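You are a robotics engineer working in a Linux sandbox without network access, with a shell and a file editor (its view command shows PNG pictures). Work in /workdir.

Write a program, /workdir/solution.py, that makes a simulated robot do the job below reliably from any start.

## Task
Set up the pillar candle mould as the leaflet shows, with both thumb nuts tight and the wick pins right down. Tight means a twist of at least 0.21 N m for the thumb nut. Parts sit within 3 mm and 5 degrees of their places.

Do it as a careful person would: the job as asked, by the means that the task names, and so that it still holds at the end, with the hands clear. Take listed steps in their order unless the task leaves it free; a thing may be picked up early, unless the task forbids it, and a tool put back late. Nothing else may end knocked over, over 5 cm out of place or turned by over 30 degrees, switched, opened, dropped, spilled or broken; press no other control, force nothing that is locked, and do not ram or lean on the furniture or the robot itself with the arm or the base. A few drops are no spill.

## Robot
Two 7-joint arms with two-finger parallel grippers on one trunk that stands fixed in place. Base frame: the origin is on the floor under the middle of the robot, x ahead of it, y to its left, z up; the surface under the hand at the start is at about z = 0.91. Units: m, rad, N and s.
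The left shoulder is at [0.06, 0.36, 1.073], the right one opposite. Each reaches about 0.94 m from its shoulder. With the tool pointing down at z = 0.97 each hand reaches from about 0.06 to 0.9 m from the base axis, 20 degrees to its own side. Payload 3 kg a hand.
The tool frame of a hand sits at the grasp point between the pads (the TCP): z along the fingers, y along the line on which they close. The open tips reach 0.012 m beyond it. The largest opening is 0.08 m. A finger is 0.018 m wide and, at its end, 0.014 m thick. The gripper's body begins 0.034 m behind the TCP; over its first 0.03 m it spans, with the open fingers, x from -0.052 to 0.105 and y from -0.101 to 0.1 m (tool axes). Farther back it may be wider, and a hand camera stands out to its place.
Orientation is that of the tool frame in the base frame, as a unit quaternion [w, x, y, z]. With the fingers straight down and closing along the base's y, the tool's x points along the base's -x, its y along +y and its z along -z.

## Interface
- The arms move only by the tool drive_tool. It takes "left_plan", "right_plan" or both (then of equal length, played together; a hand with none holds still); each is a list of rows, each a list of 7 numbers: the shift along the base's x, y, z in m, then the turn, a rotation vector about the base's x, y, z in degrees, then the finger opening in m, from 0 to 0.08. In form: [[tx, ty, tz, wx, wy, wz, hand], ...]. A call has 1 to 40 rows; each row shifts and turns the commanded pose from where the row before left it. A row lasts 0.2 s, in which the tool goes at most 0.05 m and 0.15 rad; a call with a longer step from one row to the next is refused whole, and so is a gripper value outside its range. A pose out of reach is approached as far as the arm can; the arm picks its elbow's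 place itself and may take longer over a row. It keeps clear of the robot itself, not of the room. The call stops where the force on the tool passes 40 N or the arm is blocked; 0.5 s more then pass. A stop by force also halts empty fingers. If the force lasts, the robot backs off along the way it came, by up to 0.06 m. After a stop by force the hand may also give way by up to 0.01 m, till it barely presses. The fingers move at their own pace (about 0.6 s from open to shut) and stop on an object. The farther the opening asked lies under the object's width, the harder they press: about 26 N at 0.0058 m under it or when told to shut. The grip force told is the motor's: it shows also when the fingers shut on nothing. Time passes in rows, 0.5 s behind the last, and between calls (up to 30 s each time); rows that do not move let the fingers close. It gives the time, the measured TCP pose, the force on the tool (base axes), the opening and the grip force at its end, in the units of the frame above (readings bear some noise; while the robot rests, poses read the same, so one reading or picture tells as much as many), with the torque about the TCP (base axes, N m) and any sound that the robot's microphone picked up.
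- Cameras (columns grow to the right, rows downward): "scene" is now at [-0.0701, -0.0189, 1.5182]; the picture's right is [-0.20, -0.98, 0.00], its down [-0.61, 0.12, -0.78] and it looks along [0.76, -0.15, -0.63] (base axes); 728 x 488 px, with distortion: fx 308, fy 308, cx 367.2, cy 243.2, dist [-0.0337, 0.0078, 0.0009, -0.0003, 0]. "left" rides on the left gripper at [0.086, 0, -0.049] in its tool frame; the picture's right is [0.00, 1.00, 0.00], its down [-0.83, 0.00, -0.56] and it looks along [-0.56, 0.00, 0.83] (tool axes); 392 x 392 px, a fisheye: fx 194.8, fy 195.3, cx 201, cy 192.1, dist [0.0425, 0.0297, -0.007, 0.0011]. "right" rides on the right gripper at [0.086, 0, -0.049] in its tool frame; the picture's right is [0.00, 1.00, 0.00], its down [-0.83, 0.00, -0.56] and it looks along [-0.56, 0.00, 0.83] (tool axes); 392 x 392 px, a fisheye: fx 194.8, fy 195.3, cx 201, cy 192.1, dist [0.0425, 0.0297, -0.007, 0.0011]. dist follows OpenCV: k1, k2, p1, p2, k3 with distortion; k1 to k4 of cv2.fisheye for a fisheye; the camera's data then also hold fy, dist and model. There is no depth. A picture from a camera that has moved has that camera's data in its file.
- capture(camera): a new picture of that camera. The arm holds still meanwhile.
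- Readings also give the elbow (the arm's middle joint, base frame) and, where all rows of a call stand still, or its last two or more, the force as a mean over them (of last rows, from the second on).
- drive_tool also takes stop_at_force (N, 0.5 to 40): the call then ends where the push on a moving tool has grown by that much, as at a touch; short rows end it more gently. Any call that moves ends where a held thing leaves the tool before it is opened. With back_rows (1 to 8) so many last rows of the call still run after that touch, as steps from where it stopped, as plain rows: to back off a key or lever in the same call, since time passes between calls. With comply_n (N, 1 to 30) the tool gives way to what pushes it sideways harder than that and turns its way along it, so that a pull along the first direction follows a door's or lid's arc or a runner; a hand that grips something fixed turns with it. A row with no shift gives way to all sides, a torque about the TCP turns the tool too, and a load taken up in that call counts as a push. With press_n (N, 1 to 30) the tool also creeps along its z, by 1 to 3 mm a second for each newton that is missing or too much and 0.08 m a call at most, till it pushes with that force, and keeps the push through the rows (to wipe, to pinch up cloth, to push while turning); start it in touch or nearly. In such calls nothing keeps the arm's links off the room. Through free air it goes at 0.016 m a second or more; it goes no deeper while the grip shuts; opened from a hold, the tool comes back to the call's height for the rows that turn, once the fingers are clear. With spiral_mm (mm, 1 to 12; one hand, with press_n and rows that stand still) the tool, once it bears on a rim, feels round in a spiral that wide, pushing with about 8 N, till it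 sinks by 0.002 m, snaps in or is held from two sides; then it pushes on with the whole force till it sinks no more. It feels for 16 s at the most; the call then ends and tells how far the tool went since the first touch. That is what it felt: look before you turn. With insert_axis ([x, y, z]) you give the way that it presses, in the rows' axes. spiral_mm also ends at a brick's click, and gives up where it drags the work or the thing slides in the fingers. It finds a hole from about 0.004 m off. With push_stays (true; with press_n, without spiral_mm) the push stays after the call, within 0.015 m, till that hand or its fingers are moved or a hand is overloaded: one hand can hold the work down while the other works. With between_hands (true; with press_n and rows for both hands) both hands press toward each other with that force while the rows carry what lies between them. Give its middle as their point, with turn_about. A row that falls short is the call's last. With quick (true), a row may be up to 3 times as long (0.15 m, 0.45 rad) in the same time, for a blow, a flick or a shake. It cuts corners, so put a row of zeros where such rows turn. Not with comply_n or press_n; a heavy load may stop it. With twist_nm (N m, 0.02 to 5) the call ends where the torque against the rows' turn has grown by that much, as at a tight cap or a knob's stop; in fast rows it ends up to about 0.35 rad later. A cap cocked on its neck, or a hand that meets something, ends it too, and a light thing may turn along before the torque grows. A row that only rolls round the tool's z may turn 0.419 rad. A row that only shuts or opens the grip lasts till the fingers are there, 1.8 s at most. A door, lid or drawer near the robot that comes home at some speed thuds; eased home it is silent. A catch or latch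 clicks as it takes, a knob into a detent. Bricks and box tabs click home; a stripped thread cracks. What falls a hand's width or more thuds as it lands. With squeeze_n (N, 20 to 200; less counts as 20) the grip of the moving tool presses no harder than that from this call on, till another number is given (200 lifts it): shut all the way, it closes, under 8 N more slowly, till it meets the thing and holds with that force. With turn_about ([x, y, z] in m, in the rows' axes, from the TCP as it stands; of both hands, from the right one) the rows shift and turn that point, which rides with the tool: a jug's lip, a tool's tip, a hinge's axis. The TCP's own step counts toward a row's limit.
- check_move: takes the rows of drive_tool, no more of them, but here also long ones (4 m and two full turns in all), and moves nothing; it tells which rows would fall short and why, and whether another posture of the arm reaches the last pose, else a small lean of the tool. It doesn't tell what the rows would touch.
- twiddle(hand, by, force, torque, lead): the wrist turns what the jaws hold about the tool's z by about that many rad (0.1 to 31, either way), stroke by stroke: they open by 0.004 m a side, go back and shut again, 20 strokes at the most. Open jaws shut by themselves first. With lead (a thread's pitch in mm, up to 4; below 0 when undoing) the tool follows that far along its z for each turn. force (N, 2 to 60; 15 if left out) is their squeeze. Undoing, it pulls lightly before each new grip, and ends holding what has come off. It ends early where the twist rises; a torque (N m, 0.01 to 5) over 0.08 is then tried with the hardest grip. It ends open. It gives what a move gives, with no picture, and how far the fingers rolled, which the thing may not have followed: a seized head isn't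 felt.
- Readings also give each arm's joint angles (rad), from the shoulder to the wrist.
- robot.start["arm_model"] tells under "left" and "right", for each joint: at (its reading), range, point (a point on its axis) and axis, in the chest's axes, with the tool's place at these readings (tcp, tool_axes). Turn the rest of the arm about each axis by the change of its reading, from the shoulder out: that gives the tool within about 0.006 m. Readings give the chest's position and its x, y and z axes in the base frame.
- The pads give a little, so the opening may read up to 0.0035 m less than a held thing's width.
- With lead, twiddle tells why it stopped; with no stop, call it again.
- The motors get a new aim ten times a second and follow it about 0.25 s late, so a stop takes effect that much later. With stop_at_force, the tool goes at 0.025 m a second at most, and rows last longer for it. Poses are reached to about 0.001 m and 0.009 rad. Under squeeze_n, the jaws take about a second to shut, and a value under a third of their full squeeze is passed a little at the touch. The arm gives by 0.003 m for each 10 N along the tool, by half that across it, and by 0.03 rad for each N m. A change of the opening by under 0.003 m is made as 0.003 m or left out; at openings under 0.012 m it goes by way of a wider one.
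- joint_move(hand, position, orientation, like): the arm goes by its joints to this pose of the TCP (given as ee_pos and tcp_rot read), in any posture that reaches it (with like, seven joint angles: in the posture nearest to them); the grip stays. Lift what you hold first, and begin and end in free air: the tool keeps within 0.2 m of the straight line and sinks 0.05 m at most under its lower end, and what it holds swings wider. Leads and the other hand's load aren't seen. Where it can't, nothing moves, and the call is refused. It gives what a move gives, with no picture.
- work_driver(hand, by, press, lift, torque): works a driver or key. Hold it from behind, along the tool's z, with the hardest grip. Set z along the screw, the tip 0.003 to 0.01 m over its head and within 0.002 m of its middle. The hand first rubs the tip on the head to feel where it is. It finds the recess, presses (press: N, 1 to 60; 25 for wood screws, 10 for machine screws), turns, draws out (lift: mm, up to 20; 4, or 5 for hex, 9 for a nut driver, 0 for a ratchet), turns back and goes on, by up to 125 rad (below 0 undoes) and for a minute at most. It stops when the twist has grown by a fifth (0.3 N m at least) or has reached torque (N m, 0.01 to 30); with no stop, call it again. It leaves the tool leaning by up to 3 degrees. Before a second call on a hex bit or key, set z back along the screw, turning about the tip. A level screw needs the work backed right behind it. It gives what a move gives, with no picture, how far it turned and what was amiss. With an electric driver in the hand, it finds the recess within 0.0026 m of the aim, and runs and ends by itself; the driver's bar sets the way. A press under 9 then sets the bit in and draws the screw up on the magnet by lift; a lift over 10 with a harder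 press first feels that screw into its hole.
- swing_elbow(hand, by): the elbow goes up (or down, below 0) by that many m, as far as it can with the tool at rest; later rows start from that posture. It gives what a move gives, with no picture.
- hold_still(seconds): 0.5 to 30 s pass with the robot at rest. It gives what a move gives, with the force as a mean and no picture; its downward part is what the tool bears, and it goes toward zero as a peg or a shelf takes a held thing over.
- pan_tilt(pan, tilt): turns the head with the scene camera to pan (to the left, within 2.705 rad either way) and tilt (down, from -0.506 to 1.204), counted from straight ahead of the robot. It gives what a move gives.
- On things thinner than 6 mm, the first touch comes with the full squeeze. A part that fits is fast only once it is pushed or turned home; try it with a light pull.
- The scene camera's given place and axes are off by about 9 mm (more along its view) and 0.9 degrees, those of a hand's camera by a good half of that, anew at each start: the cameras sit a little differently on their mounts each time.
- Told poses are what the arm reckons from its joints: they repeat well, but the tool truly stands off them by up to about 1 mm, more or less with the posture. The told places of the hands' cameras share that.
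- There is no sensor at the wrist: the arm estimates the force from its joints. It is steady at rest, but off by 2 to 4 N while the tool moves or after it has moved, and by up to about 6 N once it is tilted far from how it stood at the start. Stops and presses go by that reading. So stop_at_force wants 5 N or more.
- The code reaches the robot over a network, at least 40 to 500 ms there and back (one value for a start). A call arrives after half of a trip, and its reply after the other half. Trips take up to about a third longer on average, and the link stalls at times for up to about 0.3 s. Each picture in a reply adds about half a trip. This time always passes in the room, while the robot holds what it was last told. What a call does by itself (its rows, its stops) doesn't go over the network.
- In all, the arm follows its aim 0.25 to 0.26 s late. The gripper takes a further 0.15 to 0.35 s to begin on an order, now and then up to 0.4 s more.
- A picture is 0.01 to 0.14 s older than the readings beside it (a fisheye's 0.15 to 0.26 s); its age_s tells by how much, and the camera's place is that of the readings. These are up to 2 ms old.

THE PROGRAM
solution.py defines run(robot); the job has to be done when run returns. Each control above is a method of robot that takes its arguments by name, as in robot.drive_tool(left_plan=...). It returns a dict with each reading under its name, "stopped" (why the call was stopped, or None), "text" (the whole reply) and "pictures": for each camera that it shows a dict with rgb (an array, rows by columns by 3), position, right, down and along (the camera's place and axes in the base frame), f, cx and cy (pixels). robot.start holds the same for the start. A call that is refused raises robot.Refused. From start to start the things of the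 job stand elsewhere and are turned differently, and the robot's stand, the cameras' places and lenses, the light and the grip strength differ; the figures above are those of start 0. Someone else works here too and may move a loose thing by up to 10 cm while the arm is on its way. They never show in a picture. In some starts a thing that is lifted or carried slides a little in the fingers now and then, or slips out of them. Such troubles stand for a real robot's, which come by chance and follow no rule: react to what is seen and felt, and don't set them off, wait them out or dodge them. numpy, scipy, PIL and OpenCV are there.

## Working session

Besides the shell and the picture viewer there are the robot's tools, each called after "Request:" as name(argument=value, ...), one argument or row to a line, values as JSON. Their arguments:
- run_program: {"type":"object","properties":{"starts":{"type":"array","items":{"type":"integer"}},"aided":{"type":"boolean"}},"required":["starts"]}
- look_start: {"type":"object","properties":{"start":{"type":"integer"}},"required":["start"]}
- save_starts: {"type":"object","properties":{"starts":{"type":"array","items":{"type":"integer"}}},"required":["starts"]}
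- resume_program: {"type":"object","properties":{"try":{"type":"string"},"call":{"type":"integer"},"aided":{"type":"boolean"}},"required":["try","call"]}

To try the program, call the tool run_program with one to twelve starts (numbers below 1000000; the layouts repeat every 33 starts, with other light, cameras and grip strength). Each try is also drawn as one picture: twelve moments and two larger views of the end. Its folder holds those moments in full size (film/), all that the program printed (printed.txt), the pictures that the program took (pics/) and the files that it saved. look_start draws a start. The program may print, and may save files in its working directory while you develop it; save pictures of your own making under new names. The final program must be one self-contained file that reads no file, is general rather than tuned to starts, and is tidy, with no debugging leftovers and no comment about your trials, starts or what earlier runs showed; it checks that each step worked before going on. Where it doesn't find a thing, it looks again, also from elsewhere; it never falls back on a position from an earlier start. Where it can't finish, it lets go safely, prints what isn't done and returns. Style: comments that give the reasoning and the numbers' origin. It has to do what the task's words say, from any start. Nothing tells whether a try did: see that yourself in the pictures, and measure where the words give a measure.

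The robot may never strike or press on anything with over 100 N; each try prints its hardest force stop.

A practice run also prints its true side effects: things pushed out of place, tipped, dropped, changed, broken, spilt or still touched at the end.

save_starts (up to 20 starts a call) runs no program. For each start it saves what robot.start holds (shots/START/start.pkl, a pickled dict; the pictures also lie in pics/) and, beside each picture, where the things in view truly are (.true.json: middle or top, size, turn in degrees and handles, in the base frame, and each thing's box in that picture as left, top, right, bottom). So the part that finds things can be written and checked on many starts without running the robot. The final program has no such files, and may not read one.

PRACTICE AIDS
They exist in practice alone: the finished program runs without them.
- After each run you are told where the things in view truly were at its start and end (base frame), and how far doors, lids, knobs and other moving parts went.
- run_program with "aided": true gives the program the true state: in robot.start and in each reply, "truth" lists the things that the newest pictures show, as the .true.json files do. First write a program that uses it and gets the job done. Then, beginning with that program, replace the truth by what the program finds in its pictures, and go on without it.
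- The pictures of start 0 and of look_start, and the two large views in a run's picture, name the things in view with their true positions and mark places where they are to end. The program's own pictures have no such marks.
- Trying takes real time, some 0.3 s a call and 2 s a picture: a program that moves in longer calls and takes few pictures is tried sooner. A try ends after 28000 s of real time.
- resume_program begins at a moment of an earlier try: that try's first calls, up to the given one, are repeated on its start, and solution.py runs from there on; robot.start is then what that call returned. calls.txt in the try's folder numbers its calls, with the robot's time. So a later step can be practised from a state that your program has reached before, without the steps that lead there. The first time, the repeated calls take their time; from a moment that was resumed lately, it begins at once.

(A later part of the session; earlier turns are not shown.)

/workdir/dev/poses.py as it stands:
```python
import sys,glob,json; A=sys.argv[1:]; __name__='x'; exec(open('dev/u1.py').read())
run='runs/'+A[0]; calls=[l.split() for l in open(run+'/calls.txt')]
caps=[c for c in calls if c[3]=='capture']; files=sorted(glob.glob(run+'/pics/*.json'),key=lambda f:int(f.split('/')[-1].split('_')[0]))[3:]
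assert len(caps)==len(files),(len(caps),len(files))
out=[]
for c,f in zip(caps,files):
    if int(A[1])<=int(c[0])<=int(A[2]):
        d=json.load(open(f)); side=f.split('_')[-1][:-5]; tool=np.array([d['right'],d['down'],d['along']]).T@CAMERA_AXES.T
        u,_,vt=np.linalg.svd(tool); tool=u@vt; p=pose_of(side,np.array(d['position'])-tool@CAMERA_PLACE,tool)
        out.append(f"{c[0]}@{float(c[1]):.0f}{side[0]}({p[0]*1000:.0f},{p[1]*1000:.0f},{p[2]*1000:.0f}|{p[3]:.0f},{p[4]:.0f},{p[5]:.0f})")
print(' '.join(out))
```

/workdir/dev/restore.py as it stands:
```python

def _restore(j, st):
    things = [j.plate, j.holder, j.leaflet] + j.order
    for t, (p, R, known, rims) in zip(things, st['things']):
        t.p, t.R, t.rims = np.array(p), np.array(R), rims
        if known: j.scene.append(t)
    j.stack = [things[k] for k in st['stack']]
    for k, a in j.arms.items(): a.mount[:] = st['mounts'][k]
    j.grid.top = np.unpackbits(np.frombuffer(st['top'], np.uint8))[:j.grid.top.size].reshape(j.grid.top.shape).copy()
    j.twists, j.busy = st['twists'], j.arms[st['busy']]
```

Request:
run_program(
  starts=[294,295,296,297,298,299,300,301,302,303,304,305],
)

```text
start 294: the program ran to its end; ended at 1129 s after 662 calls; force stops 0; side effects: none; picture: runs/054_start294/film.png
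truly, at the start (base frame, m): mould plate middle [0.667, -0.169, 0.978], turned -89.0 degrees; red silicone cone middle [0.759, -0.003, 0.922], turned 6.0 degrees; narrow mould tube middle [0.648, 0.023, 0.95], turned 20.0 degrees; yellow silicone cone middle [0.788, -0.155, 0.922], turned -71.0 degrees; medium mould tube middle [0.613, 0.096, 0.95], turned 178.0 degrees; blue silicone cone middle [0.534, 0.028, 0.922], turned -107.0 degrees; wide mould tube middle [0.708, 0.131, 0.95], turned 56.0 degrees; clamp bar middle [0.542, -0.197, 0.916], turned 77.0 degrees; wick pin middle [0.762, -0.289, 0.977], turned 20.0 degrees; wick pin middle [0.779, -0.336, 0.977], turned 20.0 degrees; wick pin middle [0.793, -0.376, 0.977], turned 20.0 degrees; thumb nut middle [0.647, -0.411, 0.917], turned 16.0 degrees; thumb nut middle [0.664, -0.495, 0.917], turned -156.0 degrees; pin holder middle [0.778, -0.334, 0.932], turned -70.0 degrees
truly, at the end (base frame, m): mould plate middle [0.667, -0.171, 0.978], turned -88.0 degrees; red silicone cone middle [0.665, -0.106, 0.934], turned 151.0 degrees; narrow mould tube middle [0.665, -0.107, 0.976], turned -104.0 degrees; yellow silicone cone middle [0.667, -0.171, 0.934], turned -148.0 degrees; medium mould tube middle [0.668, -0.171, 0.976], turned 157.0 degrees; blue silicone cone middle [0.669, -0.235, 0.934], turned -23.0 degrees; wide mould tube middle [0.67, -0.236, 0.976], turned -75.0 degrees; clamp bar middle [0.668, -0.171, 1.022], turned 92.0 degrees; wick pin middle [0.665, -0.107, 0.987], turned 92.0 degrees; wick pin middle [0.667, -0.171, 0.987], turned -88.0 degrees; wick pin middle [0.669, -0.235, 0.987], turned -96.0 degrees; thumb nut middle [0.663, -0.065, 1.035], turned -21.0 degrees; thumb nut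 middle [0.671, -0.277, 1.035], turned -134.0 degrees
truly, parts that move: sink unit cupboard door turns from 0 (shut) to 94 (open) degrees: 0 at the start, 0 to 0 on the way, 0 at the end
Trying again: the wide tube does not sit on its seat.
The nuts hold 0.32 and 0.32 N m.
The mould is set up.

start 295: the program ran to its end; ended at 176 s after 77 calls; force stops 0; side effects: none; picture: runs/054_start295/film.png
truly, at the start (base frame, m): mould plate middle [0.717, -0.199, 0.978], turned 93.0 degrees; red silicone cone middle [0.608, -0.196, 0.922], turned -67.0 degrees; narrow mould tube middle [0.726, -0.02, 0.95], turned 15.0 degrees; yellow silicone cone middle [0.889, 0.101, 0.922], turned -116.0 degrees; medium mould tube middle [0.572, 0.112, 0.95], turned 18.0 degrees; blue silicone cone middle [0.579, -0.007, 0.922], turned -150.0 degrees; wide mould tube middle [0.721, 0.082, 0.95], turned 59.0 degrees; clamp bar middle [0.533, -0.208, 0.916], turned -91.0 degrees; wick pin middle [0.708, -0.385, 0.977], turned -24.0 degrees; wick pin middle [0.688, -0.431, 0.977], turned -24.0 degrees; wick pin middle [0.671, -0.469, 0.977], turned -24.0 degrees; thumb nut middle [0.603, -0.276, 0.917], turned 113.0 degrees; thumb nut middle [0.588, -0.501, 0.917], turned -42.0 degrees; pin holder middle [0.689, -0.429, 0.932], turned -114.0 degrees
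truly, at the end (base frame, m): mould plate middle [0.717, -0.199, 0.978], turned 93.0 degrees; red silicone cone middle [0.721, -0.263, 0.934], turned -68.0 degrees; narrow mould tube middle [0.726, -0.02, 0.95], turned 15.0 degrees; yellow silicone cone middle [0.915, 0.047, 0.922], turned -111.0 degrees; medium mould tube middle [0.572, 0.112, 0.95], turned 18.0 degrees; blue silicone cone middle [0.579, -0.007, 0.922], turned -150.0 degrees; wide mould tube middle [0.721, 0.082, 0.95], turned 59.0 degrees; clamp bar middle [0.533, -0.208, 0.916], turned -91.0 degrees; wick pin middle [0.708, -0.385, 0.977], turned -24.0 degrees; wick pin middle [0.688, -0.431, 0.977], turned -24.0 degrees; wick pin middle [0.671, -0.469, 0.977], turned -24.0 degrees; thumb nut middle [0.603, -0.276, 0.917], turned 113.0 degrees; thumb nut middle [0.588, -0.501, 0.917], turned -42.0 degrees
truly, parts that move: sink unit cupboard door turns from 0 (shut) to 94 (open) degrees: 0 at the start, 0 to 0 on the way, 0 at the end
Trying again: the medium cone is not where it was.
Stopping: neither hand can get at the medium cone.
Not done: medium cone, wide cone, narrow tube, medium tube, wide tube, bar, nut, nut, pin, pin, pin, tightening the nuts

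start 296: the program ran to its end; ended at 1055 s after 626 calls; force stops 0; side effects: none; picture: runs/054_start296/film.png
truly, at the start (base frame, m): mould plate middle [0.675, -0.231, 0.978], turned -82.0 degrees; red silicone cone middle [0.786, -0.205, 0.922], turned 145.0 degrees; narrow mould tube middle [0.668, 0.086, 0.95], turned -159.0 degrees; yellow silicone cone middle [0.864, 0.077, 0.922], turned 42.0 degrees; medium mould tube middle [0.768, 0.082, 0.95], turned -25.0 degrees; blue silicone cone middle [0.598, -0.034, 0.922], turned 27.0 degrees; wide mould tube middle [0.774, -0.018, 0.95], turned 160.0 degrees; clamp bar middle [0.545, -0.265, 0.916], turned 76.0 degrees; wick pin middle [0.741, -0.419, 0.977], turned -23.0 degrees; wick pin middle [0.722, -0.464, 0.977], turned -23.0 degrees; wick pin middle [0.706, -0.503, 0.977], turned -23.0 degrees; thumb nut middle [0.534, -0.448, 0.917], turned 25.0 degrees; thumb nut middle [0.595, -0.588, 0.917], turned -110.0 degrees
truly, at the end (base frame, m): mould plate middle [0.674, -0.23, 0.978], turned -81.0 degrees; red silicone cone middle [0.664, -0.166, 0.934], turned -37.0 degrees; narrow mould tube middle [0.664, -0.166, 0.976], turned 36.0 degrees; yellow silicone cone middle [0.674, -0.23, 0.934], turned -39.0 degrees; medium mould tube middle [0.674, -0.23, 0.976], turned -9.0 degrees; blue silicone cone middle [0.684, -0.293, 0.934], turned 34.0 degrees; wide mould tube middle [0.684, -0.293, 0.976], turned 37.0 degrees; clamp bar middle [0.674, -0.229, 1.022], turned 99.0 degrees; wick pin middle [0.664, -0.167, 0.987], turned 99.0 degrees; wick pin middle [0.674, -0.23, 0.987], turned 99.0 degrees; wick pin middle [0.684, -0.293, 0.987], turned 99.0 degrees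; thumb nut middle [0.658, -0.125, 1.035], turned 57.0 degrees; thumb nut middle [0.69, -0.335, 1.035], turned -92.0 degrees
truly, parts that move: sink unit cupboard door turns from 0 (shut) to 94 (open) degrees: 0 at the start, 0 to 0 on the way, 0 at the end
The nuts hold 0.45 and 0.33 N m.
The mould is set up.

start 297: the program ran to its end; ended at 1069 s after 599 calls; force stops 0; side effects: none; picture: runs/054_start297/film.png
truly, at the start (base frame, m): mould plate middle [0.707, -0.177, 0.978], turned -96.0 degrees; red silicone cone middle [0.725, 0.17, 0.922], turned 115.0 degrees; narrow mould tube middle [0.634, 0.141, 0.95], turned 48.0 degrees; yellow silicone cone middle [0.754, 0.007, 0.922], turned 139.0 degrees; medium mould tube middle [0.842, 0.121, 0.95], turned 163.0 degrees; blue silicone cone middle [0.509, -0.082, 0.922], turned -25.0 degrees; wide mould tube middle [0.629, 0.037, 0.95], turned 69.0 degrees; clamp bar middle [0.499, -0.267, 0.916], turned -90.0 degrees; wick pin middle [0.715, -0.397, 0.977], turned 14.0 degrees; wick pin middle [0.727, -0.445, 0.977], turned 14.0 degrees; wick pin middle [0.737, -0.486, 0.977], turned 14.0 degrees; thumb nut middle [0.605, -0.255, 0.917], turned 113.0 degrees; thumb nut middle [0.578, -0.441, 0.917], turned 129.0 degrees; pin holder middle [0.726, -0.443, 0.932], turned -76.0 degrees
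truly, at the end (base frame, m): mould plate middle [0.707, -0.177, 0.978], turned -95.0 degrees; red silicone cone middle [0.713, -0.113, 0.934], turned -154.0 degrees; narrow mould tube middle [0.712, -0.113, 0.976], turned -152.0 degrees; yellow silicone cone middle [0.706, -0.177, 0.934], turned 72.0 degrees; medium mould tube middle [0.706, -0.178, 0.976], turned -104.0 degrees; blue silicone cone middle [0.701, -0.241, 0.934], turned -49.0 degrees; wide mould tube middle [0.701, -0.241, 0.976], turned 45.0 degrees; clamp bar middle [0.707, -0.178, 1.022], turned -96.0 degrees; wick pin middle [0.713, -0.114, 0.987], turned 105.0 degrees; wick pin middle [0.707, -0.178, 0.987], turned 74.0 degrees; wick pin middle [0.7, -0.241, 0.987], turned 62.0 degrees; thumb nut middle [0.717, -0.072, 1.035], turned 154.0 degrees; thumb nut middle [0.697, -0.283, 1.035], turned 135.0 degrees
truly, parts that move: sink unit cupboard door turns from 0 (shut) to 94 (open) degrees: 0 at the start, 0 to 0 on the way, 0 at the end
The nuts hold 0.52 and 0.49 N m.
The mould is set up.

start 298: the program ran to its end; ended at 339 s after 171 calls; force stops 0; side effects: none; picture: runs/054_start298/film.png
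truly, at the start (base frame, m): mould plate middle [0.754, -0.173, 0.978], turned 100.0 degrees; red silicone cone middle [0.638, -0.242, 0.922], turned -32.0 degrees; narrow mould tube middle [0.594, -0.034, 0.95], turned 119.0 degrees; yellow silicone cone middle [0.801, 0.036, 0.922], turned 37.0 degrees; medium mould tube middle [0.812, 0.119, 0.95], turned -114.0 degrees; blue silicone cone middle [0.688, 0.069, 0.922], turned 96.0 degrees; wide mould tube middle [0.633, -0.144, 0.95], turned 161.0 degrees; clamp bar middle [0.525, -0.21, 0.916], turned -98.0 degrees; wick pin middle [0.763, -0.364, 0.977], turned 2.0 degrees; wick pin middle [0.765, -0.413, 0.977], turned 2.0 degrees; wick pin middle [0.766, -0.456, 0.977], turned 2.0 degrees; thumb nut middle [0.693, -0.38, 0.917], turned -26.0 degrees; thumb nut middle [0.543, -0.4, 0.917], turned -101.0 degrees; pin holder middle [0.765, -0.412, 0.932], turned -88.0 degrees
truly, at the end (base frame, m): mould plate middle [0.754, -0.173, 0.978], turned 100.0 degrees; red silicone cone middle [0.764, -0.236, 0.934], turned -30.0 degrees; narrow mould tube middle [0.764, -0.237, 0.976], turned 102.0 degrees; yellow silicone cone middle [0.754, -0.172, 0.934], turned 128.0 degrees; medium mould tube middle [0.812, 0.119, 0.95], turned -114.0 degrees; blue silicone cone middle [0.743, -0.11, 0.934], turned -78.0 degrees; wide mould tube middle [0.633, -0.144, 0.95], turned 161.0 degrees; clamp bar middle [0.525, -0.21, 0.916], turned -98.0 degrees; wick pin middle [0.763, -0.364, 0.977], turned 2.0 degrees; wick pin middle [0.765, -0.413, 0.977], turned 2.0 degrees; wick pin middle [0.766, -0.456, 0.977], turned 2.0 degrees; thumb nut middle [0.693, -0.38, 0.917], turned -26.0 degrees; thumb nut middle [0.543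, -0.4, 0.917], turned -101.0 degrees
truly, parts that move: sink unit cupboard door turns from 0 (shut) to 94 (open) degrees: 0 at the start, 0 to 0 on the way, 0 at the end
Trying again: the medium tube is not where it was.
Stopping: I cannot find the medium tube.
Not done: medium tube, wide tube, bar, nut, nut, pin, pin, pin, tightening the nuts

start 299: the program ran to its end; ended at 1052 s after 600 calls; force stops 0; side effects: none; picture: runs/054_start299/film.png
truly, at the start (base frame, m): mould plate middle [0.646, -0.159, 0.978], turned -73.0 degrees; red silicone cone middle [0.787, -0.258, 0.922], turned 56.0 degrees; narrow mould tube middle [0.767, -0.073, 0.95], turned -150.0 degrees; yellow silicone cone middle [0.83, 0.119, 0.922], turned -94.0 degrees; medium mould tube middle [0.655, 0.137, 0.95], turned 91.0 degrees; blue silicone cone middle [0.519, -0.016, 0.922], turned -9.0 degrees; wide mould tube middle [0.698, 0.028, 0.95], turned -10.0 degrees; clamp bar middle [0.512, -0.446, 0.916], turned 94.0 degrees; wick pin middle [0.678, -0.372, 0.977], turned 7.0 degrees; wick pin middle [0.684, -0.421, 0.977], turned 7.0 degrees; wick pin middle [0.689, -0.463, 0.977], turned 7.0 degrees; thumb nut middle [0.524, -0.288, 0.917], turned 15.0 degrees; thumb nut middle [0.577, -0.354, 0.917], turned -16.0 degrees; pin holder middle [0.684, -0.419, 0.932], turned -83.0 degrees
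truly, at the end (base frame, m): mould plate middle [0.647, -0.159, 0.978], turned -73.0 degrees; red silicone cone middle [0.629, -0.097, 0.934], turned -35.0 degrees; narrow mould tube middle [0.629, -0.097, 0.976], turned 53.0 degrees; yellow silicone cone middle [0.647, -0.159, 0.934], turned -10.0 degrees; medium mould tube middle [0.648, -0.159, 0.976], turned -7.0 degrees; blue silicone cone middle [0.666, -0.22, 0.934], turned -25.0 degrees; wide mould tube middle [0.667, -0.22, 0.976], turned -52.0 degrees; clamp bar middle [0.648, -0.158, 1.022], turned 107.0 degrees; wick pin middle [0.647, -0.158, 0.987], turned 105.0 degrees; wick pin middle [0.666, -0.22, 0.987], turned 106.0 degrees; wick pin middle [0.629, -0.097, 0.987], turned 107.0 degrees; thumb nut middle [0.678, -0.26, 1.035], turned 9.0 degrees; thumb nut middle [0.617, -0.057, 1.035], turned 16.0 degrees; pin holder middle [0.684, -0.417, 0.932], turned -83.0 degrees
truly, parts that move: sink unit cupboard door turns from 0 (shut) to 94 (open) degrees: 0 at the start, 0 to 0 on the way, 0 at the end
The nuts hold 0.51 and 0.51 N m.
The mould is set up.

start 300: the program ran to its end; ended at 1116 s after 665 calls; force stops 0; side effects: none; picture: runs/054_start300/film.png
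truly, at the start (base frame, m): mould plate middle [0.649, -0.193, 0.978], turned -91.0 degrees; red silicone cone middle [0.8, 0.037, 0.922], turned -22.0 degrees; narrow mould tube middle [0.875, -0.007, 0.95], turned 170.0 degrees; yellow silicone cone middle [0.558, 0.135, 0.922], turned 21.0 degrees; medium mould tube middle [0.654, -0.02, 0.95], turned -176.0 degrees; blue silicone cone middle [0.549, 0.0, 0.922], turned 153.0 degrees; wide mould tube middle [0.75, -0.194, 0.95], turned -152.0 degrees; clamp bar middle [0.54, -0.202, 0.916], turned 77.0 degrees; wick pin middle [0.727, -0.363, 0.977], turned 17.0 degrees; wick pin middle [0.742, -0.41, 0.977], turned 17.0 degrees; wick pin middle [0.755, -0.451, 0.977], turned 17.0 degrees; thumb nut middle [0.612, -0.399, 0.917], turned 37.0 degrees; thumb nut middle [0.595, -0.52, 0.917], turned -143.0 degrees; pin holder middle [0.742, -0.409, 0.932], turned -73.0 degrees
truly, at the end (base frame, m): mould plate middle [0.646, -0.194, 0.978], turned -90.0 degrees; red silicone cone middle [0.646, -0.13, 0.934], turned 89.0 degrees; narrow mould tube middle [0.646, -0.13, 0.976], turned 132.0 degrees; yellow silicone cone middle [0.645, -0.194, 0.934], turned -31.0 degrees; medium mould tube middle [0.645, -0.195, 0.976], turned -169.0 degrees; blue silicone cone middle [0.646, -0.258, 0.934], turned 123.0 degrees; wide mould tube middle [0.646, -0.259, 0.976], turned -126.0 degrees; clamp bar middle [0.646, -0.194, 1.022], turned 90.0 degrees; wick pin middle [0.645, -0.13, 0.987], turned 90.0 degrees; wick pin middle [0.646, -0.258, 0.987], turned 90.0 degrees; wick pin middle [0.645, -0.194, 0.987], turned 90.0 degrees; thumb nut middle [0.646, -0.088, 1.035], turned 39.0 degrees; thumb nut middle [0.645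, -0.3, 1.035], turned -118.0 degrees
truly, parts that move: sink unit cupboard door turns from 0 (shut) to 94 (open) degrees: 0 at the start, 0 to 0 on the way, 0 at the end
Trying again: the wide cone is not where it was.
Trying again: the narrow tube slipped out of the fingers.
The nuts hold 0.58 and 0.38 N m.
The mould is set up.

start 301: the program ran to its end; ended at 1037 s after 593 calls; force stops 0; side effects: none; picture: runs/054_start301/film.png
truly, at the start (base frame, m): mould plate middle [0.702, -0.189, 0.978], turned 121.0 degrees; red silicone cone middle [0.666, 0.046, 0.922], turned 126.0 degrees; narrow mould tube middle [0.849, 0.094, 0.95], turned 164.0 degrees; yellow silicone cone middle [0.751, 0.056, 0.922], turned 142.0 degrees; medium mould tube middle [0.536, 0.169, 0.95], turned -44.0 degrees; blue silicone cone middle [0.528, 0.004, 0.922], turned 159.0 degrees; wide mould tube middle [0.668, 0.133, 0.95], turned -170.0 degrees; clamp bar middle [0.52, -0.219, 0.916], turned -87.0 degrees; wick pin middle [0.629, -0.361, 0.977], turned 0.0 degrees; wick pin middle [0.629, -0.411, 0.977], turned 0.0 degrees; wick pin middle [0.63, -0.453, 0.977], turned 0.0 degrees; thumb nut middle [0.566, -0.417, 0.917], turned 4.0 degrees; thumb nut middle [0.554, -0.506, 0.917], turned 163.0 degrees; pin holder middle [0.629, -0.409, 0.932], turned -90.0 degrees
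truly, at the end (base frame, m): mould plate middle [0.698, -0.193, 0.978], turned 118.0 degrees; red silicone cone middle [0.728, -0.25, 0.934], turned -105.0 degrees; narrow mould tube middle [0.728, -0.251, 0.976], turned -76.0 degrees; yellow silicone cone middle [0.698, -0.193, 0.934], turned 42.0 degrees; medium mould tube middle [0.698, -0.193, 0.976], turned -69.0 degrees; blue silicone cone middle [0.668, -0.136, 0.934], turned 46.0 degrees; wide mould tube middle [0.668, -0.136, 0.976], turned -8.0 degrees; clamp bar middle [0.699, -0.193, 1.022], turned -63.0 degrees; wick pin middle [0.728, -0.25, 0.987], turned 118.0 degrees; wick pin middle [0.669, -0.137, 0.987], turned 118.0 degrees; wick pin middle [0.699, -0.193, 0.987], turned 117.0 degrees; thumb nut middle [0.649, -0.099, 1.035], turned 55.0 degrees; thumb nut middle [0.748, -0.287, 1.035], turned -146.0 degrees; pin holder middle [0.629, -0.409, 0.932], turned -90.0 degrees
truly, parts that move: sink unit cupboard door turns from 0 (shut) to 94 (open) degrees: 0 at the start, 0 to 0 on the way, 0 at the end
The nuts hold 0.26 and 0.30 N m.
The mould is set up.

start 302: the program ran to its end; ended at 956 s after 625 calls; force stops 0; side effects: none; picture: runs/054_start302/film.png
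truly, at the start (base frame, m): mould plate middle [0.691, -0.153, 0.978], turned 90.0 degrees; red silicone cone middle [0.762, 0.054, 0.922], turned -12.0 degrees; narrow mould tube middle [0.598, 0.104, 0.95], turned -140.0 degrees; yellow silicone cone middle [0.841, 0.078, 0.922], turned 81.0 degrees; medium mould tube middle [0.784, -0.101, 0.95], turned 65.0 degrees; blue silicone cone middle [0.578, 0.012, 0.922], turned 64.0 degrees; wide mould tube middle [0.737, 0.129, 0.95], turned -85.0 degrees; clamp bar middle [0.531, -0.192, 0.916], turned -83.0 degrees; wick pin middle [0.701, -0.391, 0.977], turned -17.0 degrees; wick pin middle [0.687, -0.439, 0.977], turned -17.0 degrees; wick pin middle [0.674, -0.479, 0.977], turned -17.0 degrees; thumb nut middle [0.668, -0.321, 0.917], turned 32.0 degrees; thumb nut middle [0.561, -0.466, 0.917], turned -111.0 degrees; pin holder middle [0.687, -0.437, 0.932], turned -107.0 degrees
truly, at the end (base frame, m): mould plate middle [0.695, -0.152, 0.978], turned 89.0 degrees; red silicone cone middle [0.694, -0.216, 0.934], turned -128.0 degrees; narrow mould tube middle [0.693, -0.216, 0.976], turned -169.0 degrees; yellow silicone cone middle [0.695, -0.152, 0.934], turned 62.0 degrees; medium mould tube middle [0.695, -0.152, 0.976], turned -5.0 degrees; blue silicone cone middle [0.696, -0.088, 0.934], turned 87.0 degrees; wide mould tube middle [0.696, -0.088, 0.976], turned 14.0 degrees; clamp bar middle [0.695, -0.152, 1.022], turned -91.0 degrees; wick pin middle [0.694, -0.216, 0.987], turned 89.0 degrees; wick pin middle [0.695, -0.152, 0.987], turned 89.0 degrees; wick pin middle [0.696, -0.088, 0.987], turned 88.0 degrees; thumb nut middle [0.696, -0.046, 1.035], turned 29.0 degrees; thumb nut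 middle [0.693, -0.258, 1.035], turned -126.0 degrees; pin holder middle [0.688, -0.435, 0.932], turned -107.0 degrees
truly, parts that move: sink unit cupboard door turns from 0 (shut) to 94 (open) degrees: 0 at the start, 0 to 0 on the way, 0 at the end
The nuts hold 0.31 and 0.35 N m.
The mould is set up.

start 303: the program ran to its end; ended at 972 s after 588 calls; force stops 0; side effects: none; picture: runs/054_start303/film.png
truly, at the start (base frame, m): mould plate middle [0.653, -0.189, 0.978], turned -87.0 degrees; red silicone cone middle [0.772, -0.209, 0.922], turned 86.0 degrees; narrow mould tube middle [0.642, 0.07, 0.95], turned 154.0 degrees; yellow silicone cone middle [0.784, 0.097, 0.922], turned 133.0 degrees; medium mould tube middle [0.523, 0.125, 0.95], turned 148.0 degrees; blue silicone cone middle [0.561, 0.039, 0.922], turned -87.0 degrees; wide mould tube middle [0.613, 0.154, 0.95], turned -130.0 degrees; clamp bar middle [0.52, -0.163, 0.916], turned -97.0 degrees; wick pin middle [0.706, -0.374, 0.977], turned -7.0 degrees; wick pin middle [0.7, -0.423, 0.977], turned -7.0 degrees; wick pin middle [0.694, -0.465, 0.977], turned -7.0 degrees; thumb nut middle [0.519, -0.377, 0.917], turned -11.0 degrees; thumb nut middle [0.701, -0.54, 0.917], turned -42.0 degrees; pin holder middle [0.7, -0.421, 0.932], turned -97.0 degrees
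truly, at the end (base frame, m): mould plate middle [0.651, -0.189, 0.978], turned -86.0 degrees; red silicone cone middle [0.647, -0.125, 0.934], turned -19.0 degrees; narrow mould tube middle [0.647, -0.125, 0.976], turned 24.0 degrees; yellow silicone cone middle [0.652, -0.188, 0.934], turned 1.0 degrees; medium mould tube middle [0.652, -0.189, 0.976], turned 130.0 degrees; blue silicone cone middle [0.656, -0.252, 0.934], turned 85.0 degrees; wide mould tube middle [0.656, -0.252, 0.976], turned 150.0 degrees; clamp bar middle [0.652, -0.189, 1.022], turned -86.0 degrees; wick pin middle [0.652, -0.189, 0.987], turned 94.0 degrees; wick pin middle [0.647, -0.125, 0.987], turned 94.0 degrees; wick pin middle [0.656, -0.253, 0.987], turned 86.0 degrees; thumb nut middle [0.644, -0.083, 1.035], turned -45.0 degrees; thumb nut middle [0.659, -0.295, 1.035], turned 60.0 degrees
truly, parts that move: sink unit cupboard door turns from 0 (shut) to 94 (open) degrees: 0 at the start, 0 to 0 on the way, 0 at the end
The nuts hold 0.51 and 0.36 N m.
The mould is set up.

start 304: the program ran to its end; ended at 1073 s after 676 calls; force stops 0; side effects: none; picture: runs/054_start304/film.png
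truly, at the start (base frame, m): mould plate middle [0.634, -0.15, 0.978], turned 84.0 degrees; red silicone cone middle [0.766, -0.094, 0.922], turned -138.0 degrees; narrow mould tube middle [0.776, 0.006, 0.95], turned 143.0 degrees; yellow silicone cone middle [0.932, 0.071, 0.922], turned -50.0 degrees; medium mould tube middle [0.669, 0.048, 0.95], turned 70.0 degrees; blue silicone cone middle [0.567, 0.048, 0.922], turned -9.0 degrees; wide mould tube middle [0.703, 0.141, 0.95], turned -176.0 degrees; clamp bar middle [0.514, -0.202, 0.916], turned -90.0 degrees; wick pin middle [0.775, -0.296, 0.977], turned -23.0 degrees; wick pin middle [0.755, -0.342, 0.977], turned -23.0 degrees; wick pin middle [0.738, -0.38, 0.977], turned -23.0 degrees; thumb nut middle [0.603, -0.317, 0.917], turned 141.0 degrees; thumb nut middle [0.654, -0.513, 0.917], turned 147.0 degrees; pin holder middle [0.756, -0.34, 0.932], turned -113.0 degrees
truly, at the end (base frame, m): mould plate middle [0.634, -0.15, 0.978], turned 84.0 degrees; red silicone cone middle [0.627, -0.214, 0.934], turned 176.0 degrees; narrow mould tube middle [0.627, -0.213, 0.976], turned 2.0 degrees; yellow silicone cone middle [0.634, -0.15, 0.934], turned 162.0 degrees; medium mould tube middle [0.633, -0.15, 0.976], turned 36.0 degrees; blue silicone cone middle [0.64, -0.086, 0.934], turned -86.0 degrees; wide mould tube middle [0.641, -0.086, 0.976], turned 14.0 degrees; clamp bar middle [0.634, -0.151, 1.022], turned -96.0 degrees; wick pin middle [0.634, -0.15, 0.987], turned -97.0 degrees; wick pin middle [0.628, -0.214, 0.987], turned 85.0 degrees; wick pin middle [0.641, -0.086, 0.987], turned 84.0 degrees; thumb nut middle [0.623, -0.255, 1.035], turned 137.0 degrees; thumb nut middle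 [0.645, -0.045, 1.035], turned -157.0 degrees
truly, parts that move: sink unit cupboard door turns from 0 (shut) to 94 (open) degrees: 0 at the start, 0 to 0 on the way, 0 at the end
The nuts hold 0.55 and 0.44 N m.
The mould is set up.

start 305: the program ran to its end; ended at 1028 s after 633 calls; force stops 0; side effects: none; picture: runs/054_start305/film.png
truly, at the start (base frame, m): mould plate middle [0.699, -0.174, 0.978], turned 136.0 degrees; red silicone cone middle [0.633, 0.086, 0.922], turned -154.0 degrees; narrow mould tube middle [0.74, 0.0, 0.95], turned 98.0 degrees; yellow silicone cone middle [0.744, 0.115, 0.922], turned 45.0 degrees; medium mould tube middle [0.946, 0.124, 0.95], turned 165.0 degrees; blue silicone cone middle [0.657, -0.01, 0.922], turned -5.0 degrees; wide mould tube middle [0.543, 0.088, 0.95], turned 33.0 degrees; clamp bar middle [0.535, -0.155, 0.916], turned -85.0 degrees; wick pin middle [0.755, -0.36, 0.977], turned -32.0 degrees; wick pin middle [0.729, -0.402, 0.977], turned -31.0 degrees; wick pin middle [0.707, -0.439, 0.977], turned -31.0 degrees; thumb nut middle [0.6, -0.353, 0.917], turned 22.0 degrees; thumb nut middle [0.531, -0.432, 0.917], turned -96.0 degrees; pin holder middle [0.73, -0.401, 0.932], turned -121.0 degrees
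truly, at the end (base frame, m): mould plate middle [0.699, -0.175, 0.978], turned 135.0 degrees; red silicone cone middle [0.745, -0.221, 0.934], turned -97.0 degrees; narrow mould tube middle [0.745, -0.221, 0.976], turned 57.0 degrees; yellow silicone cone middle [0.699, -0.175, 0.934], turned -15.0 degrees; medium mould tube middle [0.699, -0.175, 0.976], turned 45.0 degrees; blue silicone cone middle [0.653, -0.13, 0.934], turned -151.0 degrees; wide mould tube middle [0.653, -0.129, 0.976], turned -62.0 degrees; clamp bar middle [0.7, -0.175, 1.022], turned -45.0 degrees; wick pin middle [0.7, -0.176, 0.987], turned 123.0 degrees; wick pin middle [0.654, -0.13, 0.987], turned 135.0 degrees; wick pin middle [0.745, -0.221, 0.987], turned 161.0 degrees; thumb nut middle [0.774, -0.25, 1.035], turned 30.0 degrees; thumb nut middle [0.624, -0.1, 1.035], turned -68.0 degrees
truly, parts that move: sink unit cupboard door turns from 0 (shut) to 94 (open) degrees: 0 at the start, 0 to 0 on the way, 0 at the end
The nuts hold 0.33 and 0.33 N m.
The mould is set up.
```

```bash
cd /workdir && export OMP_NUM_THREADS=1; cat dev/u1.py dev/mont.py; python3 dev/poses.py 054_start295 0 80; echo; python3 dev/poses.py 054_start298 100 175; ls runs/054_start298/pics/*.png | tail -28 | xargs -n1 basename | tr '\n' ' '
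```

```text
import sys,pickle,glob,types
src=''.join(open(f).read() for f in sorted(glob.glob('src/*.py'))+['dev/restore.py'])
note=lambda *a: print('  note',*a)
exec(src)
np.set_printoptions(precision=3,suppress=True,linewidth=200)
def load(run):
    L=pickle.load(open(f'runs/{run}/log.pkl','rb')); R=types.SimpleNamespace(start=L[0][2]); j=Job(R); _restore(j,pickle.load(open(f'dev/state_{run}.pkl','rb'))); return j
if __name__=='__main__':
    j=load(sys.argv[1]); part=j.next_part(); print(part.name,part.p,part.tilt,j.plate.local(part.middle))
    upper=[o for o in j.order if o in j.stack and o.kind!='cone']
    for k in range(len(upper)+1):
        pl=any_grasp(part,j.balls([part,*upper[len(upper)-k:]])); print(k,pl and (pl[0],pl[1].side,pl[1].pose,pl[2].tilt))
import sys,pickle,numpy as np,cv2
def mont(ims,cols=3,scale=1.0,out='view/m.png',labels=None):
    ims=[cv2.resize(np.ascontiguousarray(i),None,fx=scale,fy=scale,interpolation=cv2.INTER_CUBIC) for i in ims]
    h=max(i.shape[0] for i in ims); w=max(i.shape[1] for i in ims)
    rows=(len(ims)+cols-1)//cols
    W=np.zeros((rows*h,cols*w,3),np.uint8)
    for k,i in enumerate(ims):
        if i.ndim==2: i=np.dstack([i]*3)
        i=i.copy()
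        if labels: cv2.putText(i,str(labels[k]),(4,14),cv2.FONT_HERSHEY_SIMPLEX,0.5,(255,0,255),1)
        W[(k//cols)*h:(k//cols)*h+i.shape[0],(k%cols)*w:(k%cols)*w+i.shape[1]]=i
    cv2.imwrite(out,W[...,::-1])
2@4l(580,100,1180|-110,10,0) 4@8l(700,100,1170|-195,30,-0) 7@15r(601,-419,1179|0,-0,-0) 9@18r(630,-199,1178|5,-0,0) 11@20r(581,1,1178|20,-0,-0) 13@24r(622,1,1169|120,15,-0) 15@28r(682,1,1169|205,30,0) 17@31r(742,-199,1169|190,30,-0) 19@33r(722,-419,1168|175,30,-0) 21@49r(719,-199,1085|193,20,-0) 23@53r(719,-199,1085|114,10,-0) 25@57r(718,-199,1085|34,-10,-0) 27@62r(719,-199,1085|-56,15,0) 29@69r(610,-196,962|62,10,-0) 32@73r(609,-194,929|62,10,0) 38@81r(610,-194,930|62,10,0) 42@88r(722,-262,972|61,10,0) 44@90r(722,-263,952|61,10,0) 50@99r(722,-262,985|61,10,0) 54@113l(890,100,966|-206,30,0) 58@125l(776,136,1131|72,20,-0) 60@129l(736,148,1130|-7,10,-0) 62@133l(789,132,1130|-88,-10,0) 64@138l(831,118,1130|-177,15,-0) 66@148l(792,92,1032|70,20,0) 69@154l(762,103,1004|-10,10,0) 72@160l(811,85,1004|-90,-10,-0) 75@167l(848,71,1004|-180,15,-0)

103@182r(743,-109,985|-43,10,0) 106@190r(595,-33,1019|76,10,-0) 109@193r(594,-31,979|76,10,-0) 115@200r(594,-32,979|76,10,-0) 119@207r(765,-234,1039|59,10,-0) 121@210r(765,-234,1019|59,10,-0) 130@221r(765,-234,1048|59,10,-0) 134@233l(813,121,1021|-167,10,0) 137@242l(774,132,1130|72,20,-0) 139@246l(735,146,1130|-8,10,-0) 141@249l(787,128,1130|-87,-10,0) 143@254l(813,120,1130|-178,15,-0) 146@266r(600,-419,1179|-0,-0,-0) 148@269r(630,-199,1179|5,-0,-0) 150@272r(580,1,1179|20,-0,-0) 152@276r(621,1,1168|120,15,-0) 154@280r(681,1,1170|205,30,0) 156@283r(740,-199,1168|190,30,-0) 158@286r(720,-419,1169|175,30,-0) 160@301r(551,-499,1139|90,25,0) 162@303r(719,-449,1139|90,20,0) 164@306r(550,-249,1139|90,25,-0) 166@312r(700,-179,1139|-60,20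,0) 168@314r(550,1,1139|-60,25,0) 170@317r(681,21,1140|-60,20,-0)
110_right.png 115_right.png 117_right.png 125_right.png 128_right.png 132_right.png 138_right.png 143_right.png 145_right.png 155_right.png 160_left.png 164_left.png 166_left.png 168_left.png 170_left.png 174_right.png 176_right.png 178_right.png 180_right.png 183_right.png 185_right.png 187_right.png 190_right.png 192_right.png 194_right.png 196_right.png 198_right.png 201_right.png 
```

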